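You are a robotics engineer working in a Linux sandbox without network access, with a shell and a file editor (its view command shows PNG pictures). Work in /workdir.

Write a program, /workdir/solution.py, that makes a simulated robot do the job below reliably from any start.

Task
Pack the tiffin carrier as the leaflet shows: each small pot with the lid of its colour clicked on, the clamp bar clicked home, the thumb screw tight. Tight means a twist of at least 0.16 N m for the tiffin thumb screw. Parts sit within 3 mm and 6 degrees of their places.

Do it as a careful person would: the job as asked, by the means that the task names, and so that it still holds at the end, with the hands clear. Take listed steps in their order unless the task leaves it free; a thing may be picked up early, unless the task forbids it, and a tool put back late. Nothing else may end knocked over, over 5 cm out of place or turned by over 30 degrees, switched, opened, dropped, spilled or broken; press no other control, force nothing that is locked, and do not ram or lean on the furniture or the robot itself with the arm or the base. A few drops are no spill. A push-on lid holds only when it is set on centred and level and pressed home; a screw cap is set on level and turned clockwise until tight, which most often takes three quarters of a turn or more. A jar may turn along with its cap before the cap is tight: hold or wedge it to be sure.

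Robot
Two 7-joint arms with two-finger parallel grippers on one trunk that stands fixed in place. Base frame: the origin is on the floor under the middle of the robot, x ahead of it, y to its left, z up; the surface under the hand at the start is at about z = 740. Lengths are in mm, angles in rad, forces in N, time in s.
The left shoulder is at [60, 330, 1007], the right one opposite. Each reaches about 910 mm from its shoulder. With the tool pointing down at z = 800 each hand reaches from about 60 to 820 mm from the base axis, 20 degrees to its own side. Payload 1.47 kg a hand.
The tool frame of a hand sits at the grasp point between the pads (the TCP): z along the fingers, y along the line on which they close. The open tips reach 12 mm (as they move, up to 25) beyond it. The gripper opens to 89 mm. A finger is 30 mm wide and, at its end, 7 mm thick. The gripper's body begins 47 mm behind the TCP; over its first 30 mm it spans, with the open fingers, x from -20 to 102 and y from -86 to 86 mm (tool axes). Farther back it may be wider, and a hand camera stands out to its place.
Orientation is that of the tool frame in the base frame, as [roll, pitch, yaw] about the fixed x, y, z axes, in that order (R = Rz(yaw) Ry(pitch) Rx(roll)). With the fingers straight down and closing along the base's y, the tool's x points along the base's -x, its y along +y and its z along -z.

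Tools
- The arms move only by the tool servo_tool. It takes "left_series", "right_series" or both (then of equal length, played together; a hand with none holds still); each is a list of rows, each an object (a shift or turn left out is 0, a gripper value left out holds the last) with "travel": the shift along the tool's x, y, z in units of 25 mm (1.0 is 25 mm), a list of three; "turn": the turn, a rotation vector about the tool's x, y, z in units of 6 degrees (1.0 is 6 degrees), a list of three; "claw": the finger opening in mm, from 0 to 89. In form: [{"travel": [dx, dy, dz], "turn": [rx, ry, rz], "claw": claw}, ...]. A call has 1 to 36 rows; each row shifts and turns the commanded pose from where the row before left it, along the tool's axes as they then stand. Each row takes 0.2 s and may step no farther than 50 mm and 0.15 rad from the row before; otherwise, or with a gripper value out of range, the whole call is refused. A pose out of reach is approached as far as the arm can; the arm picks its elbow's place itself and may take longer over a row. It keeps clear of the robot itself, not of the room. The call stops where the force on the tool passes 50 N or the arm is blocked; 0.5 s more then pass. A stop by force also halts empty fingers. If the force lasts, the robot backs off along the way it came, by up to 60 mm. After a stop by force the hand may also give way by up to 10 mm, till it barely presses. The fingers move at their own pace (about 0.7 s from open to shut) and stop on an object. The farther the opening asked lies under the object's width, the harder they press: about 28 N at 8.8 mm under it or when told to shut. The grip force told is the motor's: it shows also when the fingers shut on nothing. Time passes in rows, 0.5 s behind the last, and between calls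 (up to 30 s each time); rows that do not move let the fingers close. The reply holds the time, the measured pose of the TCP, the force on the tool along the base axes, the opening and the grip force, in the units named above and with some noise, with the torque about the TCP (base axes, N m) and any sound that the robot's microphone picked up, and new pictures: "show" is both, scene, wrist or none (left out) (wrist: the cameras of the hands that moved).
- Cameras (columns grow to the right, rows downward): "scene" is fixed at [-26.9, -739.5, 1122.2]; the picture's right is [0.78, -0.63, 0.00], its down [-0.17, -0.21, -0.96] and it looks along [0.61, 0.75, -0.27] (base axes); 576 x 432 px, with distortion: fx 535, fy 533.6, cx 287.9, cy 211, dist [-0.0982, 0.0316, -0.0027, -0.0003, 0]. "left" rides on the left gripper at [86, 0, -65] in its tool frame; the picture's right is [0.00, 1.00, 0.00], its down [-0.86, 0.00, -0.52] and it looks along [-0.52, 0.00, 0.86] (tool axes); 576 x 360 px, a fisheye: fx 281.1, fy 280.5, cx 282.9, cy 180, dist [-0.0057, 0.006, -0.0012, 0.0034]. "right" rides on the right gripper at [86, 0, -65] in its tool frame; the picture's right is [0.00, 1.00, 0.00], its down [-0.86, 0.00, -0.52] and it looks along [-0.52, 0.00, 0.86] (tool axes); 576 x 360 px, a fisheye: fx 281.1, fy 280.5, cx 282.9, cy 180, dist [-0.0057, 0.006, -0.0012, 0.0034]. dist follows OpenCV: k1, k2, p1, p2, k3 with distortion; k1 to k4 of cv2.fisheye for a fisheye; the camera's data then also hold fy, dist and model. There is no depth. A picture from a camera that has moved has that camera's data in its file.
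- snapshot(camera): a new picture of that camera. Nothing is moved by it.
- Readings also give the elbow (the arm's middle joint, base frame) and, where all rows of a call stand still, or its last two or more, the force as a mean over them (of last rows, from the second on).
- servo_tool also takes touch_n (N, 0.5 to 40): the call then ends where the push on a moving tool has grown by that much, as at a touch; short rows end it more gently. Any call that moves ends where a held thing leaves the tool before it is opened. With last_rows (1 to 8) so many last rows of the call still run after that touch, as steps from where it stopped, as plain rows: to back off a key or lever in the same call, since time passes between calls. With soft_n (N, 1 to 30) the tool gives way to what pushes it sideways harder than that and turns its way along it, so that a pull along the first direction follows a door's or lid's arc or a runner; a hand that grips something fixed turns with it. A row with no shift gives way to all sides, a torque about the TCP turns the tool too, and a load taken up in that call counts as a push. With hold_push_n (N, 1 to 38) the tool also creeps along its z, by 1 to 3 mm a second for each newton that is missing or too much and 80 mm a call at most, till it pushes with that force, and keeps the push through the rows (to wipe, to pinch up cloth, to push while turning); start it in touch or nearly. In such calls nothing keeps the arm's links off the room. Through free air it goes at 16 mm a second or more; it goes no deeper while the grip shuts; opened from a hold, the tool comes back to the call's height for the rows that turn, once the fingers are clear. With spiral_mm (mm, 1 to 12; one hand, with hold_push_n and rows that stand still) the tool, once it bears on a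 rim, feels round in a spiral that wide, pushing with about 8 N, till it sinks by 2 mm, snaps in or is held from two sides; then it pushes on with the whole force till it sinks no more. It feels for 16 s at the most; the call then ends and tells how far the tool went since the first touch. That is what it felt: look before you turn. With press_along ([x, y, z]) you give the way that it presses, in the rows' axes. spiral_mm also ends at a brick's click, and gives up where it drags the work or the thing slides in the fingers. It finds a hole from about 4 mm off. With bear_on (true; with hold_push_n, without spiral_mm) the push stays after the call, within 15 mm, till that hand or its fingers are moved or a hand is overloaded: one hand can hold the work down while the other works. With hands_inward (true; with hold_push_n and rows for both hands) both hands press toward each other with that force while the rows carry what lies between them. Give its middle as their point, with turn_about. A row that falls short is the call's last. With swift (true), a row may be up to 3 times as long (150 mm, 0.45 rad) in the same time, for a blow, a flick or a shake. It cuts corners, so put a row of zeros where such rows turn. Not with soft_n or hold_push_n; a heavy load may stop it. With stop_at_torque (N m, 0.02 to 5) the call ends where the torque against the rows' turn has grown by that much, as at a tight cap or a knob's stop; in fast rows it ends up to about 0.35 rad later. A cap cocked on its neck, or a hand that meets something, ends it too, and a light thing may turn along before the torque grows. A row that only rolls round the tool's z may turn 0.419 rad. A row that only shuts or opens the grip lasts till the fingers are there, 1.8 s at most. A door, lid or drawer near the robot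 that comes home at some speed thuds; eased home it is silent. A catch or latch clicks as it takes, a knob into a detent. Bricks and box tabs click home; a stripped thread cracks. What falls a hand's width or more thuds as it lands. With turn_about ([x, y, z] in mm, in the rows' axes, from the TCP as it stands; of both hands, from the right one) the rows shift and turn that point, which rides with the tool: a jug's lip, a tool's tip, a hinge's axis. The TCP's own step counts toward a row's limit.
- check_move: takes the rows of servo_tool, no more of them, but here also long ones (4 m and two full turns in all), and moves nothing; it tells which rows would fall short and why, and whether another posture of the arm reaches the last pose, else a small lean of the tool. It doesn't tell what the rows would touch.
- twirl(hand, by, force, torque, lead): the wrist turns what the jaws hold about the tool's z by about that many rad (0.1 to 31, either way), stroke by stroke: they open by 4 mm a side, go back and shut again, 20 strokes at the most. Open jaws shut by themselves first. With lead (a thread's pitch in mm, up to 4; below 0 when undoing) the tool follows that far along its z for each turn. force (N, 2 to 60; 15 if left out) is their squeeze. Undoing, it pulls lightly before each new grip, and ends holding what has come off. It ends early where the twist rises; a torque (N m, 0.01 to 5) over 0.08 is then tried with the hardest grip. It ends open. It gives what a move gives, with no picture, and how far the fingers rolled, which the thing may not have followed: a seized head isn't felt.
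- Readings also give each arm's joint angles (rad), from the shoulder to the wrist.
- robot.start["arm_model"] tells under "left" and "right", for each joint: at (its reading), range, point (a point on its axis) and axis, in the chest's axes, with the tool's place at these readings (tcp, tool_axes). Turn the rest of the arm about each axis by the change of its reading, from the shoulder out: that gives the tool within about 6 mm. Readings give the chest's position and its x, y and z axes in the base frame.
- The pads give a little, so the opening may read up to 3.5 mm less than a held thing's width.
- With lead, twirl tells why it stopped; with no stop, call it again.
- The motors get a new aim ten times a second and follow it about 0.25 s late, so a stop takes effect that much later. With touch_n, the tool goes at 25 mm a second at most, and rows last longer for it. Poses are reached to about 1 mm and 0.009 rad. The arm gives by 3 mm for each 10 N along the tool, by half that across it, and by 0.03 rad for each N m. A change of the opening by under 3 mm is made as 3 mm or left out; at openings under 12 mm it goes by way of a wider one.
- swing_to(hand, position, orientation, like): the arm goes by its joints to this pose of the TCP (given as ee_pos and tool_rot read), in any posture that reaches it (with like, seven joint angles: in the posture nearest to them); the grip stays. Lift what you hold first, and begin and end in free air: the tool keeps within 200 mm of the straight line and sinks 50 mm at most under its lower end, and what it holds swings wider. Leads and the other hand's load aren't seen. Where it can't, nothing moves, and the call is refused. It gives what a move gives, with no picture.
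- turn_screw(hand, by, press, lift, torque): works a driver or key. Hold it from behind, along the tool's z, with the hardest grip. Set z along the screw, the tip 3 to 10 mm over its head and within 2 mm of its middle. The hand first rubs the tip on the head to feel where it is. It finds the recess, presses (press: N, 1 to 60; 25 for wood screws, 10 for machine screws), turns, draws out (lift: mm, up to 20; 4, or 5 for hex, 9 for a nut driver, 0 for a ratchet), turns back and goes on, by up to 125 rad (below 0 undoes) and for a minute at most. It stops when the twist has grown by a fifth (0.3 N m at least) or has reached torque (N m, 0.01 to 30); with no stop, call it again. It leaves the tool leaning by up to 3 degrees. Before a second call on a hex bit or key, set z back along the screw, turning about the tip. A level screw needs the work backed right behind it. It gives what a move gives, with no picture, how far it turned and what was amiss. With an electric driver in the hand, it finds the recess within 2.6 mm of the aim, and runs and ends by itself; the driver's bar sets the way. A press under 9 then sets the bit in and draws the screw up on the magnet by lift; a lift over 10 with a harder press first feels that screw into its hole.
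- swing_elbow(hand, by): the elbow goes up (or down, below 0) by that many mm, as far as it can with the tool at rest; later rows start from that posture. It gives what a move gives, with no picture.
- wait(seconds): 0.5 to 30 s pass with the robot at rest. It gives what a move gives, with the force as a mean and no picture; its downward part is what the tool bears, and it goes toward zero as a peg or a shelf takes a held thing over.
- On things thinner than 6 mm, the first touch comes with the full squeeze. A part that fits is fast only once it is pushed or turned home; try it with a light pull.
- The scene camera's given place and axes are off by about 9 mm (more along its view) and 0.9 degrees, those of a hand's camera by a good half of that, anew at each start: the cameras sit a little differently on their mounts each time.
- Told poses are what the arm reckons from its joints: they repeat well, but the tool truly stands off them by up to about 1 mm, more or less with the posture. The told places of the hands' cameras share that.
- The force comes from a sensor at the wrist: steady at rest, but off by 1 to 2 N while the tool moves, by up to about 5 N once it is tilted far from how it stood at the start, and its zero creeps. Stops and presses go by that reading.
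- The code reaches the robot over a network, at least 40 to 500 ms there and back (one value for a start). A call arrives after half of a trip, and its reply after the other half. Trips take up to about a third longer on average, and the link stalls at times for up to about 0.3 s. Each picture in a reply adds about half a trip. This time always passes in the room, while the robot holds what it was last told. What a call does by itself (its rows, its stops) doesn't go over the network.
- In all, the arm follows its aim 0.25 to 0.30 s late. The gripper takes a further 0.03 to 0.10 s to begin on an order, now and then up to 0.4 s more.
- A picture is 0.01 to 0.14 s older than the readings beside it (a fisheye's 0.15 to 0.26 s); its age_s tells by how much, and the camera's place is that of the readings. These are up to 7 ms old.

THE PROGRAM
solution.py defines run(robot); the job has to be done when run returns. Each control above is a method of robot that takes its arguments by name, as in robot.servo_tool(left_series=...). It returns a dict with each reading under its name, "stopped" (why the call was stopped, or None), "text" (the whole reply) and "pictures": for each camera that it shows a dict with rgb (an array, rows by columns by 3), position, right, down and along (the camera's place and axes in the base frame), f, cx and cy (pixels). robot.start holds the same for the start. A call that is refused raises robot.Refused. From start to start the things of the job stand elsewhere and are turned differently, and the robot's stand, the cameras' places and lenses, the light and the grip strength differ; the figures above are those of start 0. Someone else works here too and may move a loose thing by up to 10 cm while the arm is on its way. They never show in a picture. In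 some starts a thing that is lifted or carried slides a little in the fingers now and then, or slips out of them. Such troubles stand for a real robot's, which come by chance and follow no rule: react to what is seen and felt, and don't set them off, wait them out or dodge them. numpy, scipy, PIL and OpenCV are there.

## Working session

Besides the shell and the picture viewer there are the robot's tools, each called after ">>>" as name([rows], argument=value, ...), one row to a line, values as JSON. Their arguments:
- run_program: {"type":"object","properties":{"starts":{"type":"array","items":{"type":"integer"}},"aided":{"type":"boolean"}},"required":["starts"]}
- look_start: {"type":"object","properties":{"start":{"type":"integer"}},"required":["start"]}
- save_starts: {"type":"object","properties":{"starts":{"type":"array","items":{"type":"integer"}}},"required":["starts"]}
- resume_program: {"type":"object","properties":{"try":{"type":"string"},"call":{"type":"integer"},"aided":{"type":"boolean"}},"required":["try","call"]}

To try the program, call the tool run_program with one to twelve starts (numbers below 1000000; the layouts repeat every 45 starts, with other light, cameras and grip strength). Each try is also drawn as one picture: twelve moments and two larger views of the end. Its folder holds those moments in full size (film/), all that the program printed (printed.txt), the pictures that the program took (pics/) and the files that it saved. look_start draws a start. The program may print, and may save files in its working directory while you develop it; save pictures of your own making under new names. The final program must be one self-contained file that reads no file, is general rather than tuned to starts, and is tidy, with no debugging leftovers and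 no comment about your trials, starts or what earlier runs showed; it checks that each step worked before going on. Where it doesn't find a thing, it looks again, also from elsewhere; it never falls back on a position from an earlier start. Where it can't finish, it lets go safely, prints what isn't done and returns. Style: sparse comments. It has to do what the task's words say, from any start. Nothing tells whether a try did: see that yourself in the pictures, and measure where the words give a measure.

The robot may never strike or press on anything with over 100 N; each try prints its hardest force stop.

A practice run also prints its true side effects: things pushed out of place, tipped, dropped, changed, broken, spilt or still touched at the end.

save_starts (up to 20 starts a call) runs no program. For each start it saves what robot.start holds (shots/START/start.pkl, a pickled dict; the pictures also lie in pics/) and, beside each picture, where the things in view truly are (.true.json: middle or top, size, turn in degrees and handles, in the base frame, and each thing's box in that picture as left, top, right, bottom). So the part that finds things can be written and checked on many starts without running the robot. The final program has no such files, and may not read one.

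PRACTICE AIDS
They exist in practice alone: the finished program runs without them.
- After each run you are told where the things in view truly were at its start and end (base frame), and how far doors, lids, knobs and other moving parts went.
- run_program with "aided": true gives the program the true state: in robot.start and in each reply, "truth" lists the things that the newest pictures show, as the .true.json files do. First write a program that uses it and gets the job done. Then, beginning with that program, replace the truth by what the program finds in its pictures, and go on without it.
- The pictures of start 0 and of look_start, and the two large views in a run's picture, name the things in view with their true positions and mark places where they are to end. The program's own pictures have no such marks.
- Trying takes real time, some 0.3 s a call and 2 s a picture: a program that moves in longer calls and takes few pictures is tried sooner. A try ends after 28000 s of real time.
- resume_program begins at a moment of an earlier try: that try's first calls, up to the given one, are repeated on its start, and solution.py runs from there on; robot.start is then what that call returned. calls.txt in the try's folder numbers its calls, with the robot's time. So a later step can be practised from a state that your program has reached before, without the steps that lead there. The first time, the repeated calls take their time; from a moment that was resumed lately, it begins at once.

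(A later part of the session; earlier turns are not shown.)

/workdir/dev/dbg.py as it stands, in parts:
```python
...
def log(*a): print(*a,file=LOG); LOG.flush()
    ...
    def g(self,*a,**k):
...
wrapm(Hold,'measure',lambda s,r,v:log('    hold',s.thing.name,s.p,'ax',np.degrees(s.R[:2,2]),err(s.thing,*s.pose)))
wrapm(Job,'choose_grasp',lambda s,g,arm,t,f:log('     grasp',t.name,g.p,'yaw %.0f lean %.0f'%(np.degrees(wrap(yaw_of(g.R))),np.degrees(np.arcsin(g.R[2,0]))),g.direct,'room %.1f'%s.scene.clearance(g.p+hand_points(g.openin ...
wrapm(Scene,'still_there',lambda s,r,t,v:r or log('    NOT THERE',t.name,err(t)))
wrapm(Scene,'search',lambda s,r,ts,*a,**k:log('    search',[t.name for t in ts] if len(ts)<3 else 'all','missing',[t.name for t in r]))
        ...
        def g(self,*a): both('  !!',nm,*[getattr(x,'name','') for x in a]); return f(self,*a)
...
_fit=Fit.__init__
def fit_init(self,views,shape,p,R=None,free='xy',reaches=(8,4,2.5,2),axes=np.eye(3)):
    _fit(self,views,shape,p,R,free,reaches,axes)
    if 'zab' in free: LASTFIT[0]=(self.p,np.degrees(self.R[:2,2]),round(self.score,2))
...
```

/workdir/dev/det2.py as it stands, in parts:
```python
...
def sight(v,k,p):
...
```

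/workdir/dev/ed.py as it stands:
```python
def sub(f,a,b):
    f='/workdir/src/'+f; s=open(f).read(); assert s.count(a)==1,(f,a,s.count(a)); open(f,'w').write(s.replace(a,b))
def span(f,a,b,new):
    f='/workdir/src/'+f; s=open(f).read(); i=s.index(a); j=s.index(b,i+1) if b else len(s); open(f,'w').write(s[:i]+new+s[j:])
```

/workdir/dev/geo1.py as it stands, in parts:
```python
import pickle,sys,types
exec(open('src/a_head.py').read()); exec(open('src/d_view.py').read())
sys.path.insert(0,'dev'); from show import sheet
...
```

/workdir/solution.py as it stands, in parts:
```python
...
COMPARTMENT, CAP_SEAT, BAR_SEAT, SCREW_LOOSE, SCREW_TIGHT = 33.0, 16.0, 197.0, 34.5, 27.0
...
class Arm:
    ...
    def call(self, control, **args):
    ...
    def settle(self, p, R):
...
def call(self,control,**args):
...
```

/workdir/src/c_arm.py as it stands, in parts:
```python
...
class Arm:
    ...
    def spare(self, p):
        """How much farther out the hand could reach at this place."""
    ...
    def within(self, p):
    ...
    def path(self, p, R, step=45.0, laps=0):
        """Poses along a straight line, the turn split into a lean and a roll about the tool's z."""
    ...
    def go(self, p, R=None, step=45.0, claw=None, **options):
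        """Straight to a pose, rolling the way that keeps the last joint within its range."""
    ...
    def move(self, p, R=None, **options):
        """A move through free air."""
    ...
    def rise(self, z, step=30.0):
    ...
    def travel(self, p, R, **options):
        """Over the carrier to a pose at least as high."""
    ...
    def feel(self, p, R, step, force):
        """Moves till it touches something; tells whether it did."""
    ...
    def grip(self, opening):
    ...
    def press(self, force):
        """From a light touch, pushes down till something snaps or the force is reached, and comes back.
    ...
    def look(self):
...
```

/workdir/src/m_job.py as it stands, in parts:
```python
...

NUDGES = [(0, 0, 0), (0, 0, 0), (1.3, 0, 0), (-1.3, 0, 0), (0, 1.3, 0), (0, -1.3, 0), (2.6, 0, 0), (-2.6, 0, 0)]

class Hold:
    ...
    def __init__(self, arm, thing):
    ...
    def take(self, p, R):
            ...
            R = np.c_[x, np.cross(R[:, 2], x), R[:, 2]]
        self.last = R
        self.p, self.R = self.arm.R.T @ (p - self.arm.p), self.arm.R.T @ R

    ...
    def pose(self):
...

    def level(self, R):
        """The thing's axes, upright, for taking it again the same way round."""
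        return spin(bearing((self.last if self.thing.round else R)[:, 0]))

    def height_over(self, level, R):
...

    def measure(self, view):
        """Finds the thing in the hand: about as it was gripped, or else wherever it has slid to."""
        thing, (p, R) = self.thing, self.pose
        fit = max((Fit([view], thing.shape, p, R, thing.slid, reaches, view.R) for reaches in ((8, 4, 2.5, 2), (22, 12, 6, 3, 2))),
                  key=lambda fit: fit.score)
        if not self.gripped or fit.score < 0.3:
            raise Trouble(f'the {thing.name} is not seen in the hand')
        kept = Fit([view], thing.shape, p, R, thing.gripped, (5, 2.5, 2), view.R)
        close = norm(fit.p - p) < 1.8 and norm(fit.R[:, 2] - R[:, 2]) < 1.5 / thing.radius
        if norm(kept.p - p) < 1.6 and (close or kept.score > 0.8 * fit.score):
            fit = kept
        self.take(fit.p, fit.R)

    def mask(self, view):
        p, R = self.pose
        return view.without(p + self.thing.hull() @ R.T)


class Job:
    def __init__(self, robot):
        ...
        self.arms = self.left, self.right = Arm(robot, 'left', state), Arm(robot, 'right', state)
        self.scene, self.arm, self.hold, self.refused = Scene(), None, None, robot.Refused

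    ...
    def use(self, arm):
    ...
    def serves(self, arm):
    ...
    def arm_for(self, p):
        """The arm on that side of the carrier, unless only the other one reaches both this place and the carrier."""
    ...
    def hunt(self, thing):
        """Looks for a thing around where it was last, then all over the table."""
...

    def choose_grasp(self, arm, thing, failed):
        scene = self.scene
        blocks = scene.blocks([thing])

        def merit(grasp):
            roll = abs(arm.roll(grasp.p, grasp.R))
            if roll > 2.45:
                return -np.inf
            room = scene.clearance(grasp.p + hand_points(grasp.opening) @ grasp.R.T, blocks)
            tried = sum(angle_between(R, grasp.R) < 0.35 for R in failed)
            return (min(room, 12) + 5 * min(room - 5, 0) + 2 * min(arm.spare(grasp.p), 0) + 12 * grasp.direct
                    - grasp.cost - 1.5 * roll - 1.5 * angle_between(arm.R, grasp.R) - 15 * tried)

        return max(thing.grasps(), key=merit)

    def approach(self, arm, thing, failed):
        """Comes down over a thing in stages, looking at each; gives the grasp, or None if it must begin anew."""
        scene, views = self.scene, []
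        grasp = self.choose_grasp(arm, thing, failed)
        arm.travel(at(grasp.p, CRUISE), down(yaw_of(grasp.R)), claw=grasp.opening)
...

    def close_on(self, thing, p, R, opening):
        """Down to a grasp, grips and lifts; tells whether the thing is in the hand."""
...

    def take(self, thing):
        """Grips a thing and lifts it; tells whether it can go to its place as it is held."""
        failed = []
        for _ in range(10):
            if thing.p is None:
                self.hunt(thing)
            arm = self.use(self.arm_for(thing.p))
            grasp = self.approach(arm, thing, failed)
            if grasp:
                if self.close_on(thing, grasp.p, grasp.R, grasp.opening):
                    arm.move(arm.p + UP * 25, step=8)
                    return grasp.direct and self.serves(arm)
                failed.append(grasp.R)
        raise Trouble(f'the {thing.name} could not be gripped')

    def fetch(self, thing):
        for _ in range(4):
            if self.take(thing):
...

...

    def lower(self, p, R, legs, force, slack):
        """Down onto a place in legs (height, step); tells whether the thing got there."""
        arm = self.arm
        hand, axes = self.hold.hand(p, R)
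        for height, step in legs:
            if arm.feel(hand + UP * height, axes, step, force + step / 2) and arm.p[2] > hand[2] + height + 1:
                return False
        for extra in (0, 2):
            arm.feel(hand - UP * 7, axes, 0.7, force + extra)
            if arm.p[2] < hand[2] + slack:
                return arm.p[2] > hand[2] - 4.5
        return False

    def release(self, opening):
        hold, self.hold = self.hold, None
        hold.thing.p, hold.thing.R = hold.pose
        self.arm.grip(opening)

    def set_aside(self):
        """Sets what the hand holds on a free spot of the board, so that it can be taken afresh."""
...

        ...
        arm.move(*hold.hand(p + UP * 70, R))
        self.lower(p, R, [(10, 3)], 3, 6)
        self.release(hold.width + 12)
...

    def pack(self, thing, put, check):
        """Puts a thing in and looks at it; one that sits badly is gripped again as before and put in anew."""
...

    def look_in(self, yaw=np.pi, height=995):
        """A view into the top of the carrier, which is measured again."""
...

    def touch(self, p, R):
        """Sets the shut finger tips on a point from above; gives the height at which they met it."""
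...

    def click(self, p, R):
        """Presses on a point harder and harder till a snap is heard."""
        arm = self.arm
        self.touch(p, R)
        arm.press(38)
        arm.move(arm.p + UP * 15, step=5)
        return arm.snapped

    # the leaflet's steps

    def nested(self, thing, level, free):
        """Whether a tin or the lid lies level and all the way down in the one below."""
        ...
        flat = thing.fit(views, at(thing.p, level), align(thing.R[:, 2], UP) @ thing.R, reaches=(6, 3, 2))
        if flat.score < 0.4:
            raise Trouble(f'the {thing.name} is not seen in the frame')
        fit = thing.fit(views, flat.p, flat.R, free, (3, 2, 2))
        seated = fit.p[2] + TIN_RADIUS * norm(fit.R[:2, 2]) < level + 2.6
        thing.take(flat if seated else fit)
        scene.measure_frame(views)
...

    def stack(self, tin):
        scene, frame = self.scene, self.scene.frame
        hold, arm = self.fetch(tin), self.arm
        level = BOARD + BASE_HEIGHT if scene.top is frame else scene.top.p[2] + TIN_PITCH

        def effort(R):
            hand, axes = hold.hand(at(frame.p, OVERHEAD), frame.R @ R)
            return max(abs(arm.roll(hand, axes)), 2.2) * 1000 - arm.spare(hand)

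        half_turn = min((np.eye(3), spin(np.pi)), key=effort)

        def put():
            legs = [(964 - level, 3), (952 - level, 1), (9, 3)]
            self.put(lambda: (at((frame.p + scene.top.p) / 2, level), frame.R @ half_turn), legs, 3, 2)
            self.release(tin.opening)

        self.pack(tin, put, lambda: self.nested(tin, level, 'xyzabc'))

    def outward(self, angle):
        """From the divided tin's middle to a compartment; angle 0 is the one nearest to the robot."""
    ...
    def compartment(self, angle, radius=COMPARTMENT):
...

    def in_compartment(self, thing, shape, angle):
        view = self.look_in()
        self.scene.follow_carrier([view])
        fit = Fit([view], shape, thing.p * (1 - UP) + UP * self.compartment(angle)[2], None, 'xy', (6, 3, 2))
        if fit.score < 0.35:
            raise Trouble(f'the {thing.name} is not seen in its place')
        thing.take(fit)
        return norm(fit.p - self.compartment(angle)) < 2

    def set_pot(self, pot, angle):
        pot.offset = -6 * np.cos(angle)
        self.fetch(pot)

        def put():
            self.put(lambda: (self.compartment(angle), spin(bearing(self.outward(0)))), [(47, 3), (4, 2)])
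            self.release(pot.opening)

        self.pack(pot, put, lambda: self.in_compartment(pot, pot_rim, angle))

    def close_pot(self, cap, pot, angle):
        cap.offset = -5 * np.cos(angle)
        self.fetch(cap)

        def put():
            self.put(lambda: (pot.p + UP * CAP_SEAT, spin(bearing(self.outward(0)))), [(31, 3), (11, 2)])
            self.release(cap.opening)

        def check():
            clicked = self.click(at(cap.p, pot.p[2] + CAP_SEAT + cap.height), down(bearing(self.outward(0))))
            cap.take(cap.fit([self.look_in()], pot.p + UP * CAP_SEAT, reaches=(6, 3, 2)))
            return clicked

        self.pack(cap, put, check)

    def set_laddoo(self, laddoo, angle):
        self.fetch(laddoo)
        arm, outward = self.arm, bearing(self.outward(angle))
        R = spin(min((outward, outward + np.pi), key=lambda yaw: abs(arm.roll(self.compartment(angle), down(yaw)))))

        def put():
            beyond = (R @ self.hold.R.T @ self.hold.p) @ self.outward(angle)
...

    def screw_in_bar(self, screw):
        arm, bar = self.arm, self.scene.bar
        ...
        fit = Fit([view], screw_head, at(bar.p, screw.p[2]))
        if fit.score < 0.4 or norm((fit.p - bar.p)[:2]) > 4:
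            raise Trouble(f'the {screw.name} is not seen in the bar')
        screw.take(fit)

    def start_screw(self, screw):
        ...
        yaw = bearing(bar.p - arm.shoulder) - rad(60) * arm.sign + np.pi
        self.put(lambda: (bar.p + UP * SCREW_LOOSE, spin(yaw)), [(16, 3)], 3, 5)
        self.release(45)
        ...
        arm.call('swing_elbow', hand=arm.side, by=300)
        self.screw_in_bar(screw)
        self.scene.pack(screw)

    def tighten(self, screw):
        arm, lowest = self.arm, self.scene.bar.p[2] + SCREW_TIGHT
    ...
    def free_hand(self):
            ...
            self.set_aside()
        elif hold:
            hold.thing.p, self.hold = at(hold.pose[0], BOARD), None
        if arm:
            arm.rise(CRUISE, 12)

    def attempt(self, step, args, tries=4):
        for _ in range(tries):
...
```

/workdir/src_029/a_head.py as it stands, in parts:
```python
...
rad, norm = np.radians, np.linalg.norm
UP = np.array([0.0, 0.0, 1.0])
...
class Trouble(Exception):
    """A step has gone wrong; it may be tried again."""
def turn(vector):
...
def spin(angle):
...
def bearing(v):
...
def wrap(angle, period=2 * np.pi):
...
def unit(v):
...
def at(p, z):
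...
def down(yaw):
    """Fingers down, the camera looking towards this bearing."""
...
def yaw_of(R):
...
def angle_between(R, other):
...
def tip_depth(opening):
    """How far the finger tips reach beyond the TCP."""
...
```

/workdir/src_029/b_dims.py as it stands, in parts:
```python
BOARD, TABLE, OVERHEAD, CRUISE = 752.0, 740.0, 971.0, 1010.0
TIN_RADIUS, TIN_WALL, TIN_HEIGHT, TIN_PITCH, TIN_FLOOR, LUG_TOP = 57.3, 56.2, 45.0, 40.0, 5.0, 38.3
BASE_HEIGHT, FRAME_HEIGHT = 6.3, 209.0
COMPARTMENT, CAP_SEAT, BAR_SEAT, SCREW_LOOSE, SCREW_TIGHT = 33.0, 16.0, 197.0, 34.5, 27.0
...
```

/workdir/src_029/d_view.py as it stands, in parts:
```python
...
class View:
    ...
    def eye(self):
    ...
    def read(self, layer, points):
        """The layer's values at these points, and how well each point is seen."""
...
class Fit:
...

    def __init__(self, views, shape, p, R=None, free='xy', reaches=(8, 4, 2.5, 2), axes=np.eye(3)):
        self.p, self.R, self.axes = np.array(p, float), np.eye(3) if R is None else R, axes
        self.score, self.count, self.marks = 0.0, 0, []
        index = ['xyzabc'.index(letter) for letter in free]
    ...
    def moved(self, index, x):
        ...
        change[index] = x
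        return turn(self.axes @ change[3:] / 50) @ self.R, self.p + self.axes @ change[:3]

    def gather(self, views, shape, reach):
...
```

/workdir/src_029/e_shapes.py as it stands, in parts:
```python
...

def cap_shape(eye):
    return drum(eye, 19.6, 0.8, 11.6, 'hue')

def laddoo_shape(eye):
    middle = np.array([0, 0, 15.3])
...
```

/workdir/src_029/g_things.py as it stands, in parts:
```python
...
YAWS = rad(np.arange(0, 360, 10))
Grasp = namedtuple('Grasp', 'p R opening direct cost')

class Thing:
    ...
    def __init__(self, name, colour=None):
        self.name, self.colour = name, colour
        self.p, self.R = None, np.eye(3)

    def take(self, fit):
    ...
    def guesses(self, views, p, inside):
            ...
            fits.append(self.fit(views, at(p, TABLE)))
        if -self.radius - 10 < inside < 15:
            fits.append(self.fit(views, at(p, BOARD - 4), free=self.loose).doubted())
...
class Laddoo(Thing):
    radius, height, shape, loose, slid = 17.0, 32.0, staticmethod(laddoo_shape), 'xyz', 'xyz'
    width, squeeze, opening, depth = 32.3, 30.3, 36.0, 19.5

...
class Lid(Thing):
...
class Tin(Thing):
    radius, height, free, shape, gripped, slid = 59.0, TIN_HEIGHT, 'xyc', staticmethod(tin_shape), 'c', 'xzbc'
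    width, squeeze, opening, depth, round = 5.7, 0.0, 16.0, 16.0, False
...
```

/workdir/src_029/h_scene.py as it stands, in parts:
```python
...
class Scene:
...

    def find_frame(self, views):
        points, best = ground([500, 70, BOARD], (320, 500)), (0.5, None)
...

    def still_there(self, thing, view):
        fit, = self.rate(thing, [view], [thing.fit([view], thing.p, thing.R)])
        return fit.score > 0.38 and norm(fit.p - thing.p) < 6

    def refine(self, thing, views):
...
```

```bash
cd /workdir && python3 - <<'E'
import sys; sys.path.insert(0,'dev')
from ed import *
# Fit: pivot
sub('d_view.py','''    def __init__(self, views, shape, p, R=None, free='xy', reaches=(8, 4, 2.5, 2), axes=np.eye(3)):
        self.p, self.R, self.axes = np.array(p, float), np.eye(3) if R is None else R, axes
''','''    def __init__(self, views, shape, p, R=None, free='xy', reaches=(8, 4, 2.5, 2), axes=np.eye(3), pivot=0.0):
        self.p, self.R, self.axes, self.pivot = np.array(p, float), np.eye(3) if R is None else R, axes, pivot
''')
sub('d_view.py','''        return turn(self.axes @ change[3:] / 50) @ self.R, self.p + self.axes @ change[:3]
''','''        R = turn(self.axes @ change[3:] / 50) @ self.R
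        return R, self.p + self.axes @ change[:3] + (self.R[:, 2] - R[:, 2]) * self.pivot
''')
sub('../dev/dbg.py','''def fit_init(self,views,shape,p,R=None,free='xy',reaches=(8,4,2.5,2),axes=np.eye(3)):
    _fit(self,views,shape,p,R,free,reaches,axes)''','''def fit_init(self,views,shape,p,R=None,free='xy',reaches=(8,4,2.5,2),axes=np.eye(3),pivot=0.0):
    _fit(self,views,shape,p,R,free,reaches,axes,pivot)''')
sub('e_shapes.py' if 'def cap_shape' in open('src/e_shapes.py').read() else 'd_view.py','''def laddoo_shape(eye):''','''def cap_top(eye):
    return [arc(19.4, 11.6, 'step', spacing=1.5)]


def laddoo_shape(eye):''')
sub('g_things.py',"'c', 'xzbc'","'c', 'zbc'")
sub('g_things.py',"if -self.radius - 10 < inside < 15:","if -self.radius - 10 < inside < 5:")
sub('g_things.py',"32.3, 30.3, 36.0, 19.5","32.3, 30.6, 36.0, 19.5")
sub('g_things.py',"Grasp = namedtuple('Grasp', 'p R opening direct cost')","Grasp = namedtuple('Grasp', 'p R opening direct cost')")
sub('g_things.py',"        self.p, self.R = None, np.eye(3)\n","        self.p, self.R, self.leeway = None, np.eye(3), 2.0\n")
sub('h_scene.py','''    def still_there(self, thing, view):
        fit, = self.rate(thing, [view], [thing.fit([view], thing.p, thing.R)])
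        return fit.score > 0.38 and norm(fit.p - thing.p) < 6
''','''    def still_there(self, thing, view, wary=True):
        fit = thing.fit([view], thing.p, thing.R)
        return fit.score * (thing.likeness([view], fit) if wary else 1) > 0.38 and norm(fit.p - thing.p) < 6
''')
sub('h_scene.py','''    def find_frame(self, views):''','''    def carries(self, thing):
        """Whether a thing was last in or over the carrier."""
        return thing.p is not None and norm((thing.p - self.frame.p)[:2]) < 60

    def find_frame(self, views):''')
sub('../dev/dbg.py',"lambda s,r,t,v:r or log","lambda s,r,t,*v:r or log")
span('m_job.py','    def measure(self, view):','    def mask(self, view):','''    def measure(self, view):
        """Finds the thing in the hand: about as it was gripped, or else wherever it has slid to."""
        thing, (p, R) = self.thing, self.pose
        pivot = (self.arm.p + self.arm.R[:, 2] * 17 - p) @ R[:, 2]
        fit = max((Fit([view], thing.shape, p, R, thing.slid, reaches, view.R, pivot)
                   for reaches in ((8, 4, 2.5, 2), (22, 12, 6, 3, 2))), key=lambda fit: fit.score)
        if not self.gripped or fit.score < 0.3:
            raise Trouble(f'the {thing.name} is not seen in the hand')
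        kept = Fit([view], thing.shape, p, R, thing.gripped, (5, 2.5, 2), view.R)
        # One picture tells little about a shift along the line of sight.
        shift, tilt = fit.p - p, norm(fit.R[:, 2] - R[:, 2]) * thing.radius
        close = norm(np.cross(shift, unit(p - view.eye))) < 1.6 and norm(shift) < 6 and tilt < 1.5
        if norm(kept.p - p) < 1.6 and (close or kept.score > 0.8 * fit.score):
            fit = kept
        self.take(fit.p, fit.R)

''')
span('m_job.py','    def approach(self, arm, thing, failed):','    def close_on(','''    def approach(self, arm, thing, failed, sure):
        """Comes down over a thing in stages, looking at each; gives the grasp, or None if it must begin anew."""
        scene, views = self.scene, []
        grasp, _ = self.choose_grasp(arm, thing, failed)
        arm.travel(at(grasp.p, CRUISE), down(yaw_of(grasp.R)), claw=grasp.opening)
        for height in (95, 38, None):
            views.append(scene.unpacked(arm.look()))
            if len(views) == 1:
                scene.review(views[0], thing)
            if facing(views[-1:], thing.p, thing.radius):
                if scene.still_there(thing, views[-1], len(views) == 1):
                    scene.refine(thing, views[-2:] if scene.inside(thing.p) > 15 else views)
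                elif not sure:
                    if scene.search([thing], views[-1:], thing.p, 130, 0.45, 3):
                        self.hunt(thing)
                    return None
            last, (grasp, room) = grasp, self.choose_grasp(arm, thing, failed)
            if norm(grasp.p - last.p) > 20 or angle_between(grasp.R, last.R) > 0.4:
                return None
            if height:
                guard = {'touch_n': 8} if room < 3 else {}
                if arm.go(arm.within(grasp.p + UP * height), grasp.R, claw=grasp.opening, **guard)['stopped']:
                    failed.append(grasp.R)
                    return None
        return grasp

''')
span('m_job.py','    def choose_grasp(self, arm, thing, failed):','    def approach(','''    def choose_grasp(self, arm, thing, failed):
        """The best grasp, and how much room the hand has there."""
        blocks = self.scene.blocks([thing])

        def room(grasp):
            return self.scene.clearance(grasp.p + hand_points(grasp.opening) @ grasp.R.T, blocks)

        def merit(grasp):
            roll = abs(arm.roll(grasp.p, grasp.R))
            if roll > 2.45:
                return -np.inf
            free, tried = room(grasp), sum(angle_between(R, grasp.R) < 0.35 for R in failed)
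            return (min(free, 12) + 5 * min(free - 5, 0) + 2 * min(arm.spare(grasp.p), 0) + 12 * grasp.direct
                    - grasp.cost - 1.5 * roll - 1.5 * angle_between(arm.R, grasp.R) - 15 * tried)

        best = max(thing.grasps(), key=merit)
        return best, room(best)

''')
sub('../dev/dbg.py',"""lambda s,g,arm,t,f:log('     grasp',t.name,g.p,'yaw %.0f lean %.0f'%(np.degrees(wrap(yaw_of(g.R))),np.degrees(np.arcsin(g.R[2,0]))),g.direct,'room %.1f'%s.scene.clearance(g.p+hand_points(g.opening)@g.R.T,s.scene.blocks([t]))))""","""lambda s,r,arm,t,f:log('     grasp',t.name,(g:=r[0]).p,'yaw %.0f lean %.0f'%(np.degrees(wrap(yaw_of(g.R))),np.degrees(np.arcsin(g.R[2,0]))),g.direct,'room %.1f'%r[1]))""")
span('m_job.py','    def take(self, thing):','    def fetch(','''    def take(self, thing):
        """Grips a thing and lifts it; tells whether it can go to its place as it is held."""
        failed, sure = [], False
        for _ in range(10):
            if thing.p is None:
                self.hunt(thing)
            arm, before = self.use(self.arm_for(thing.p)), thing.p
            grasp = self.approach(arm, thing, failed, sure)
            sure = not grasp and norm(thing.p - before) < 5
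            if grasp:
                if self.close_on(thing, grasp.p, grasp.R, grasp.opening):
                    arm.move(arm.p + UP * 25, step=8)
                    return grasp.direct and self.serves(arm)
                failed.append(grasp.R)
        raise Trouble(f'the {thing.name} could not be gripped')

''')
span('m_job.py','    def lower(self, p, R, legs, force, slack):','    def set_aside(','''    def lower(self, p, R, legs, force, slack):
        """Down onto a place in legs (height, step), of which the last may end in a touch; tells if it got there."""
        arm = self.arm
        hand, axes = self.hold.hand(p, R)
        for height, step in legs[:-1]:
            if arm.feel(hand + UP * height, axes, step, force + step / 2) and arm.p[2] > hand[2] + height + 1:
                return False
        for extra in (0, 2):
            arm.feel(hand + UP * legs[-1][0], axes, legs[-1][1], force + extra)
            if arm.p[2] < hand[2] + slack:
                return arm.p[2] > hand[2] - 4.5
        return False

    def release(self, opening):
        self.last, self.hold = self.hold, None
        self.last.let_go()
        self.arm.grip(opening)

''')
sub('m_job.py','''    def level(self, R):
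        """The thing's axes, upright, for taking it again the same way round."""
        return spin(bearing((self.last if self.thing.round else R)[:, 0]))
''','''    def let_go(self):
        self.thing.p, self.thing.R = self.last_pose = self.pose

    def regrips(self):
        """The hand's poses for taking the thing the same way again: where it was let go, and where it is now."""
        p, R = self.last_pose
        return self.hand(p, R), self.hand(self.thing.p, spin(bearing((R if self.thing.round else self.thing.R)[:, 0])))
''')
sub('m_job.py',"        self.last = R\n","")
sub('m_job.py',"self.lower(p, R, [(10, 3)], 3, 6)","self.lower(p, R, [(10, 3), SEAT], 3, 6)")
sub('m_job.py',"NUDGES = [","SEAT = (-7, 0.7)\nNUDGES = [")
sub('m_job.py',"self.scene, self.arm, self.hold, self.refused = Scene(), None, None, robot.Refused","self.scene, self.refused = Scene(), robot.Refused\n        self.arm = self.hold = self.last = None")
span('m_job.py','    def pack(self, thing, put, check):','    def look_in(','''    def regrip(self, thing):
        arm = self.arm
        for hand, axes in self.last.regrips() if self.last and self.last.thing is thing else ():
            arm.travel(at(hand, CRUISE), axes, claw=thing.opening)
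            if self.close_on(thing, hand, axes, thing.opening):
                return arm.move(arm.p + UP * 25, step=4)
        raise Trouble(f'the {thing.name} could not be gripped again')

    def pack(self, thing, put, check):
        """Puts a thing in and checks it; one that sits badly is gripped again as before and put in anew."""
        if not self.scene.carries(thing):
            self.fetch(thing)
            put(self.hold, self.arm)
        if not check():
            self.regrip(thing)
            put(self.hold, self.arm)
            if not check():
                raise Trouble(f'the {thing.name} does not sit in its place')
        self.scene.pack(thing)

''')
span('m_job.py','    def touch(self, p, R):','    def click(','''    def find_inside(self, thing, shape, z, height=995):
        """Measures a thing that lies level at this height in the carrier, from other sides too if need be."""
        for yaw in rad([180, 130, 230]):
            view = self.look_in(yaw, height)
            self.scene.follow_carrier([view])
            fit = max((Fit([view], shape, at(thing.p, z), spin(bearing(thing.R[:, 0])), thing.free, reaches)
                       for reaches in ((6, 3, 2), (16, 8, 4, 2))), key=lambda fit: fit.score)
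            if fit.score > 0.4:
                return thing.take(fit)
        thing.p = None
        raise Trouble(f'the {thing.name} is not seen in the carrier')

    def touch(self, p, R):
        """Sets the shut finger tips on a point from above; gives the height at which they met it."""
        arm = self.arm
        arm.rise(p[2] + tip_depth(0) + 10, 8)
        arm.grip(0)
        arm.move(p + UP * (tip_depth(0) + 9), R, step=25)
        arm.feel(p + UP * (tip_depth(0) - 6), R, 1, 2)
        return arm.p[2] - tip_depth(0)

''')
span('m_job.py','    def click(self, p, R):',"    # the leaflet's steps",'''    def click(self, p, R):
        """Presses on a point harder and harder till a snap is heard, unless what lies there is too high."""
        arm = self.arm
        if self.touch(p, R) < p[2] + 4.5:
            arm.press(38)
        arm.move(arm.p + UP * 15, step=5)
        return arm.snapped

''')
sub('m_job.py','''        if flat.score < 0.4:
            raise Trouble(f'the {thing.name} is not seen in the frame')
        fit = thing.fit(views, flat.p, flat.R, free, (3, 2, 2))
        seated = fit.p[2] + TIN_RADIUS * norm(fit.R[:2, 2]) < level + 2.6
''','''        fit = thing.fit(views, flat.p, flat.R, free, (3, 2, 2) if flat.score > 0.4 else (16, 8, 4, 2))
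        if fit.score < 0.35:
            thing.p = None
            raise Trouble(f'the {thing.name} is not seen in the frame')
        seated = fit.p[2] + TIN_RADIUS * norm(fit.R[:2, 2]) < level + 2.6
''')
span('m_job.py','    def stack(self, tin):','    def outward(','''    def stack(self, tin):
        scene, frame = self.scene, self.scene.frame
        level = BOARD + BASE_HEIGHT if scene.top is frame else scene.top.p[2] + TIN_PITCH

        def put(hold, arm):
            def effort(R):
                hand, axes = hold.hand(at(frame.p, OVERHEAD), frame.R @ R)
                return max(abs(arm.roll(hand, axes)), 2.2) * 1000 - arm.spare(hand)

            half_turn = min((np.eye(3), spin(np.pi)), key=effort)
            legs = [(964 - level, 3), (952 - level, 1), (9, 3), SEAT]
            self.put(lambda: (at((frame.p + scene.top.p) / 2, level), frame.R @ half_turn), legs, 3, 2)
            self.release(tin.opening)

        self.pack(tin, put, lambda: self.nested(tin, level, 'xyzabc'))

''')
span('m_job.py','    def in_compartment(self, thing, shape, angle):','    def screw_in_bar(','''    def in_compartment(self, thing, shape, angle):
        self.find_inside(thing, shape, self.compartment(angle)[2])
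        placed = norm(thing.p - self.compartment(angle)) < thing.leeway
        thing.leeway = min(thing.leeway + 0.4, 3)
        return placed

    def set_pot(self, pot, angle):
        pot.offset = -6 * np.cos(angle)

        def put(hold, arm):
            self.put(lambda: (self.compartment(angle), spin(bearing(self.outward(0)))), [(47, 3), (4, 2), SEAT])
            self.release(pot.opening)

        self.pack(pot, put, lambda: self.in_compartment(pot, pot_rim, angle))

    def close_pot(self, cap, pot, angle):
        cap.offset, seat = -5 * np.cos(angle), pot.p[2] + CAP_SEAT

        def put(hold, arm):
            self.put(lambda: (at(pot.p, seat), spin(bearing(self.outward(0)))), [(31, 3), (11, 2), SEAT])
            self.release(cap.opening)

        def check():
            self.find_inside(cap, cap_top, seat)
            return norm((cap.p - pot.p)[:2]) < 5 and self.click(cap.p + UP * cap.height, down(bearing(self.outward(0))))

        self.pack(cap, put, check)

    def set_laddoo(self, laddoo, angle):
        """The fingers only fit in at one place between the pots' lids and the wall, and stay clear of the dividers."""
        def put(hold, arm):
            if abs(hold.p[0]) > 2:
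                self.set_aside()
                hold, arm = self.fetch(laddoo), self.arm
            yaws = bearing(self.outward(angle)) + np.array([0, np.pi])
            R = spin(min(yaws, key=lambda yaw: abs(arm.roll(self.compartment(angle), down(yaw)))))

            def place():
                beyond = (R @ hold.R.T @ hold.p) @ self.outward(angle)
                return self.compartment(angle, np.clip(COMPARTMENT - beyond + 1, 33.2, 35) + beyond), R

            self.put(place, [(50, 3), (8, 2), (2, 0.7)], 2, 5)
            self.release(laddoo.opening)

        self.pack(laddoo, put, lambda: self.in_compartment(laddoo, laddoo_shape, angle))

    def set_lid(self, lid):
        frame, tin = self.scene.frame, self.scene.tins[-1]
        level = tin.p[2] + TIN_PITCH

        def put(hold, arm):
            self.put(lambda: (at((frame.p + 2 * tin.p) / 3, level), spin(np.pi)), [(46, 3), (33, 1), (9, 3), SEAT], 2, 2.8)
            arm.press(6)
            self.release(lid.opening)

        self.pack(lid, put, lambda: self.nested(lid, level, 'xyzab'))

    def clamp(self, bar):
        frame = self.scene.frame

        def put(hold, arm):
            half_turn = min((np.eye(3), spin(np.pi)), key=lambda R: abs(arm.roll(*hold.hand(frame.p, frame.R @ R))))
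            self.put(lambda: (frame.p + UP * (BAR_SEAT + 1), frame.R @ half_turn), [(14, 3), (5, 1), SEAT], 3)
            self.release(bar.opening)

        def check():
            self.find_inside(bar, bar_shape, BOARD + BAR_SEAT, 1035)
            yaws = bearing(bar.R[:, 0]) + np.array([0, np.pi])
            R = down(min(yaws, key=lambda yaw: abs(self.arm.roll(bar.p, down(yaw)))))
            return norm((bar.p - frame.p)[:2]) < 5 and self.click(bar.p + UP * bar.height, R)

        self.pack(bar, put, check)

''')
sub('m_job.py','''        if fit.score < 0.4 or norm((fit.p - bar.p)[:2]) > 4:
            raise Trouble(f'the {screw.name} is not seen in the bar')
        screw.take(fit)
''','''        if fit.score < 0.4 or norm((fit.p - bar.p)[:2]) > 4:
            raise Trouble(f'the {screw.name} is not seen in the bar')
        screw.take(fit)
''')
sub('m_job.py',"spin(yaw)), [(16, 3)], 3, 5)","spin(yaw)), [(16, 3), SEAT], 3, 5)")
sub('m_job.py','''        elif hold:
            hold.thing.p, self.hold = at(hold.pose[0], BOARD), None
''','''        elif hold:
            self.last, self.hold = hold, None
            hold.let_go()
            hold.thing.p = at(hold.thing.p, BOARD)
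''')
sub('m_job.py',"def attempt(self, step, args, tries=4):","def attempt(self, step, args, tries=6):")
E
grep -n "swing_elbow\|elbow" src/*.py; grep -h "take clamp bar" runs/02[89]*/log.txt | awk '$0 ~ /949/' | cut -c1-120
```

```text
src/m_job.py:494:        arm.call('swing_elbow', hand=arm.side, by=300)
    take clamp bar [548.3  39.  949. ] err [-0.7  0.   0. ] dyaw -0.3 tilt 0/0 sc 0.66 n 255
    take clamp bar [600.   41.3 949. ] err [0.  0.3 0. ] dyaw 0.1 tilt 0/0 sc 0.67 n 257
    take clamp bar [450.7 138.5 949. ] err [ 0.7 -1.5  0. ] dyaw -0.2 tilt 0/0 sc 0.74 n 278
```

```bash
cd /workdir && python3 - <<'E'
import sys; sys.path.insert(0,'dev')
from ed import *
span('m_job.py','    def screw_in_bar(self, screw):','    def tighten(','''    def screw_in_bar(self, screw, z):
        arm, bar = self.arm, self.scene.bar
        for yaw in rad([180, 150, 210]):
            arm.travel(at(bar.p, 1050), down(bearing(bar.p - arm.shoulder) + yaw), claw=50)
            view = arm.look()
            self.scene.follow_carrier([view])
            fit = Fit([view], screw_head, at(bar.p, z))
            if fit.score > 0.4 and norm((fit.p - bar.p)[:2]) < 4:
                screw.take(fit)
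                return True
        return False

    def start_screw(self, screw):
        """Drops the screw into the bar's hole with a level hand."""
        bar = self.scene.bar

        def put(hold, arm):
            yaw = bearing(bar.p - arm.shoulder) - rad(60) * arm.sign + np.pi
            self.put(lambda: (bar.p + UP * SCREW_LOOSE, spin(yaw)), [(16, 3), SEAT], 3, 5)
            self.release(45)
            arm.move(arm.p + UP * 50, step=15)
            arm.move(arm.within(at(arm.p, 1075)), down(yaw))
            arm.call('swing_elbow', hand=arm.side, by=300)

        def check():
            if not self.screw_in_bar(screw, bar.p[2] + SCREW_LOOSE):
                screw.p = None
                raise Trouble(f'the {screw.name} is not seen in the bar')
            return True

        self.pack(screw, put, check)

''')
sub('m_job.py','''        self.screw_in_bar(screw)
        arm.settle(''','''        if not self.screw_in_bar(screw, screw.p[2]):
            raise Trouble(f'the {screw.name} is not seen in the bar')
        arm.settle(''')
E
python3 dev/mk.py; python3 -m pyflakes solution.py 2>/dev/null | head
```

```text
(no output)
```

>>> run_program(starts=[2,3,4,6], aided=true)

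```text
start 2: the program ran to its end; ended at 977 s after 431 calls; force stops 0; side effects: none; picture: runs/031_start2/film.png
truly, at the start (base frame, mm): rice tin middle [496.0, 314.0, 774.0], turned 171.0 degrees; dal tin middle [540.0, 512.0, 774.0], turned -52.0 degrees; egg curry tin middle [329.0, 509.0, 774.0], turned -104.0 degrees; divided tin middle [320.0, 315.0, 774.0], turned -90.0 degrees; chutney pot middle [263.0, 151.0, 764.0], turned 77.0 degrees; laddoo middle [279.0, -231.0, 768.0], turned 27.0 degrees; pickle pot middle [388.0, -117.0, 764.0], turned 96.0 degrees; laddoo middle [439.0, -234.0, 768.0], turned 10.0 degrees; tiffin lid middle [485.0, -40.0, 765.0], turned -90.0 degrees; chutney pot lid middle [375.0, 12.0, 758.0], turned -106.0 degrees; pickle pot lid middle [351.0, 156.0, 758.0], turned 30.0 degrees; tiffin clamp bar middle [485.0, -205.0, 770.0], turned -90.0 degrees; tiffin thumb screw middle [249.0, 63.0, 767.0], turned 108.0 degrees; tiffin frame middle [450.0, 140.0, 856.0], turned -90.0 degrees; tiffin parts board middle [400.0, 140.0, 757.0], turned -90.0 degrees; tiffin leaflet middle [780.0, 62.0, 873.0], turned -105.0 degrees
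truly, at the end (base frame, mm): rice tin middle [448.0, 140.0, 780.0], turned -94.0 degrees; dal tin middle [449.0, 139.0, 820.0], turned -92.0 degrees; egg curry tin middle [448.0, 139.0, 860.0], turned -94.0 degrees; divided tin middle [449.0, 139.0, 900.0], turned -92.0 degrees; chutney pot middle [483.0, 137.0, 895.0], turned 15.0 degrees; laddoo middle [447.0, 106.0, 899.0], turned 95.0 degrees; pickle pot middle [415.0, 139.0, 895.0], turned 74.0 degrees; laddoo middle [451.0, 172.0, 899.0], turned 107.0 degrees; tiffin lid middle [449.0, 139.0, 932.0], turned -123.0 degrees; chutney pot lid middle [483.0, 137.0, 904.0], turned -118.0 degrees; tiffin clamp bar middle [449.0, 140.0, 957.0], turned -93.0 degrees; tiffin thumb screw middle [449.0, 140.0, 964.0], turned -78.0 degrees; tiffin frame middle [449.0, 140.0, 856.0], turned -94.0 degrees; tiffin parts board middle [400.0, 140.0, 757.0], turned -90.0 degrees
  !! set_aside
steps done 15 calls 431 shots 95 1034s

start 3: the program ran to its end; ended at 1214 s after 496 calls; force stops 0; side effects: none; picture: runs/031_start3/film.png
truly, at the start (base frame, mm): rice tin middle [557.0, 250.0, 774.0], turned 79.0 degrees; dal tin middle [500.0, 449.0, 774.0], turned -70.0 degrees; egg curry tin middle [320.0, 440.0, 774.0], turned -90.0 degrees; divided tin middle [296.0, 277.0, 774.0], turned -13.0 degrees; chutney pot middle [405.0, -317.0, 764.0], turned 18.0 degrees; laddoo middle [239.0, -39.0, 768.0], turned 81.0 degrees; pickle pot middle [257.0, -160.0, 764.0], turned -76.0 degrees; laddoo middle [290.0, -407.0, 758.0], turned 101.0 degrees; tiffin lid middle [474.0, -59.0, 765.0], turned 83.0 degrees; chutney pot lid middle [267.0, -285.0, 758.0], turned -168.0 degrees; pickle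 pot lid middle [400.0, -200.0, 758.0], turned 121.0 degrees; tiffin clamp bar middle [485.0, -255.0, 770.0], turned -90.0 degrees; tiffin thumb screw middle [320.0, -403.0, 754.0], turned 48.0 degrees; tiffin frame middle [450.0, 90.0, 856.0], turned -90.0 degrees; tiffin parts board middle [400.0, 90.0, 757.0], turned -90.0 degrees
truly, at the end (base frame, mm): rice tin middle [449.0, 87.0, 780.0], turned 90.0 degrees; dal tin middle [448.0, 87.0, 820.0], turned -90.0 degrees; egg curry tin middle [448.0, 88.0, 860.0], turned -90.0 degrees; divided tin middle [448.0, 89.0, 900.0], turned -90.0 degrees; laddoo middle [446.0, 54.0, 899.0], turned 118.0 degrees; pickle pot middle [416.0, 89.0, 895.0], turned -88.0 degrees; laddoo middle [450.0, 121.0, 900.0], turned 163.0 degrees; tiffin lid middle [448.0, 89.0, 931.0], turned 42.0 degrees; chutney pot lid middle [479.0, 86.0, 904.0], turned 180.0 degrees; pickle pot lid middle [416.0, 89.0, 904.0], turned 99.0 degrees; tiffin clamp bar middle [448.0, 89.0, 957.0], turned -90.0 degrees; tiffin thumb screw middle [448.0, 89.0, 964.0], turned -142.0 degrees; tiffin frame middle [448.0, 89.0, 856.0], turned -90.0 degrees; tiffin parts board middle [400.0, 90.0, 757.0], turned -90.0 degrees
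  !! set_aside
  !! TROUBLE 483 the thumb screw is not tight
Trouble: the thumb screw is not tight
steps done 15 calls 496 shots 102 1358s

start 4: the program ran to its end; ended at 1036 s after 478 calls; force stops 0; side effects: none; picture: runs/031_start4/film.png
truly, at the start (base frame, mm): rice tin middle [589.0, 241.0, 774.0], turned 171.0 degrees; dal tin middle [646.0, 423.0, 774.0], turned 12.0 degrees; egg curry tin middle [469.0, 506.0, 774.0], turned -76.0 degrees; divided tin middle [420.0, 265.0, 774.0], turned -90.0 degrees; chutney pot middle [353.0, 147.0, 764.0], turned -76.0 degrees; laddoo middle [345.0, -70.0, 768.0], turned -101.0 degrees; pickle pot middle [416.0, 109.0, 764.0], turned 42.0 degrees; laddoo middle [532.0, -282.0, 768.0], turned -94.0 degrees; tiffin lid middle [660.0, -91.0, 765.0], turned 116.0 degrees; chutney pot lid middle [391.0, -320.0, 758.0], turned -177.0 degrees; pickle pot lid middle [491.0, -112.0, 758.0], turned -120.0 degrees; tiffin clamp bar middle [585.0, -255.0, 770.0], turned -90.0 degrees; tiffin thumb screw middle [411.0, -61.0, 767.0], turned 127.0 degrees; tiffin frame middle [550.0, 90.0, 856.0], turned -90.0 degrees; tiffin parts board middle [500.0, 90.0, 757.0], turned -90.0 degrees
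truly, at the end (base frame, mm): rice tin middle [549.0, 92.0, 780.0], turned -92.0 degrees; dal tin middle [549.0, 92.0, 820.0], turned 88.0 degrees; egg curry tin middle [549.0, 92.0, 860.0], turned 88.0 degrees; divided tin middle [549.0, 92.0, 900.0], turned -91.0 degrees; chutney pot middle [581.0, 97.0, 895.0], turned -125.0 degrees; laddoo middle [548.0, 125.0, 899.0], turned -49.0 degrees; laddoo middle [549.0, 61.0, 899.0], turned -4.0 degrees; tiffin lid middle [549.0, 91.0, 931.0], turned 65.0 degrees; chutney pot lid middle [581.0, 97.0, 904.0], turned -178.0 degrees; pickle pot lid middle [516.0, 95.0, 904.0], turned -141.0 degrees; tiffin clamp bar middle [549.0, 92.0, 957.0], turned -91.0 degrees; tiffin thumb screw middle [549.0, 92.0, 966.0], turned 174.0 degrees
  !! TROUBLE 338 stopped in row 4 (right hand): the held thing left the tool; the commanded pose is now the measured 
Trouble: stopped in row 4 (right hand): the held thing left the tool; the commanded pose is now the measured one
  !! TROUBLE 429 the thumb screw is not tight
Trouble: the thumb screw is not tight
  !! TROUBLE 441 the thumb screw is not tight
Trouble: the thumb screw is not tight
  !! TROUBLE 453 the thumb screw is not tight
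Trouble: the thumb screw is not tight
  !! TROUBLE 465 the thumb screw is not tight
Trouble: the thumb screw is not tight
  !! TROUBLE 471 the thumb screw is not seen in the bar
Trouble: the thumb screw is not seen in the bar
  !! TROUBLE 477 the thumb screw is not seen in the bar
Trouble: the thumb screw is not seen in the bar
Not done: the thumb screw tight
steps done 14 calls 478 shots 106 1087s

start 6: the program ran to its end; ended at 1022 s after 421 calls; force stops 0; side effects: none; picture: runs/031_start6/film.png
truly, at the start (base frame, mm): rice tin middle [621.0, 162.0, 774.0], turned -174.0 degrees; dal tin middle [602.0, 371.0, 774.0], turned -40.0 degrees; egg curry tin middle [357.0, 369.0, 774.0], turned -100.0 degrees; divided tin middle [370.0, 165.0, 774.0], turned -90.0 degrees; chutney pot middle [326.0, 14.0, 764.0], turned -76.0 degrees; laddoo middle [432.0, -152.0, 768.0], turned 119.0 degrees; pickle pot middle [341.0, -102.0, 764.0], turned -118.0 degrees; laddoo middle [361.0, -287.0, 768.0], turned -99.0 degrees; tiffin lid middle [565.0, -192.0, 765.0], turned 146.0 degrees; chutney pot lid middle [323.0, -212.0, 758.0], turned -120.0 degrees; pickle pot lid middle [434.0, -244.0, 758.0], turned 13.0 degrees; tiffin clamp bar middle [535.0, -355.0, 770.0], turned -90.0 degrees; tiffin thumb screw middle [304.0, -417.0, 767.0], turned 53.0 degrees; tiffin frame middle [500.0, -10.0, 856.0], turned -90.0 degrees; tiffin parts board middle [450.0, -10.0, 757.0], turned -90.0 degrees
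truly, at the end (base frame, mm): rice tin middle [498.0, -10.0, 780.0], turned -93.0 degrees; dal tin middle [498.0, -11.0, 820.0], turned -93.0 degrees; egg curry tin middle [498.0, -11.0, 860.0], turned 87.0 degrees; divided tin middle [498.0, -11.0, 900.0], turned -93.0 degrees; chutney pot middle [530.0, -11.0, 895.0], turned -129.0 degrees; pickle pot middle [465.0, -9.0, 895.0], turned -130.0 degrees; laddoo middle [495.0, -45.0, 899.0], turned -21.0 degrees; tiffin lid middle [498.0, -10.0, 931.0], turned 131.0 degrees; chutney pot lid middle [530.0, -11.0, 904.0], turned -142.0 degrees; pickle pot lid middle [465.0, -9.0, 904.0], turned 1.0 degrees; tiffin clamp bar middle [499.0, -9.0, 957.0], turned 86.0 degrees; tiffin thumb screw middle [499.0, -9.0, 964.0], turned -93.0 degrees
  !! set_aside
steps done 15 calls 421 shots 95 1086s
```

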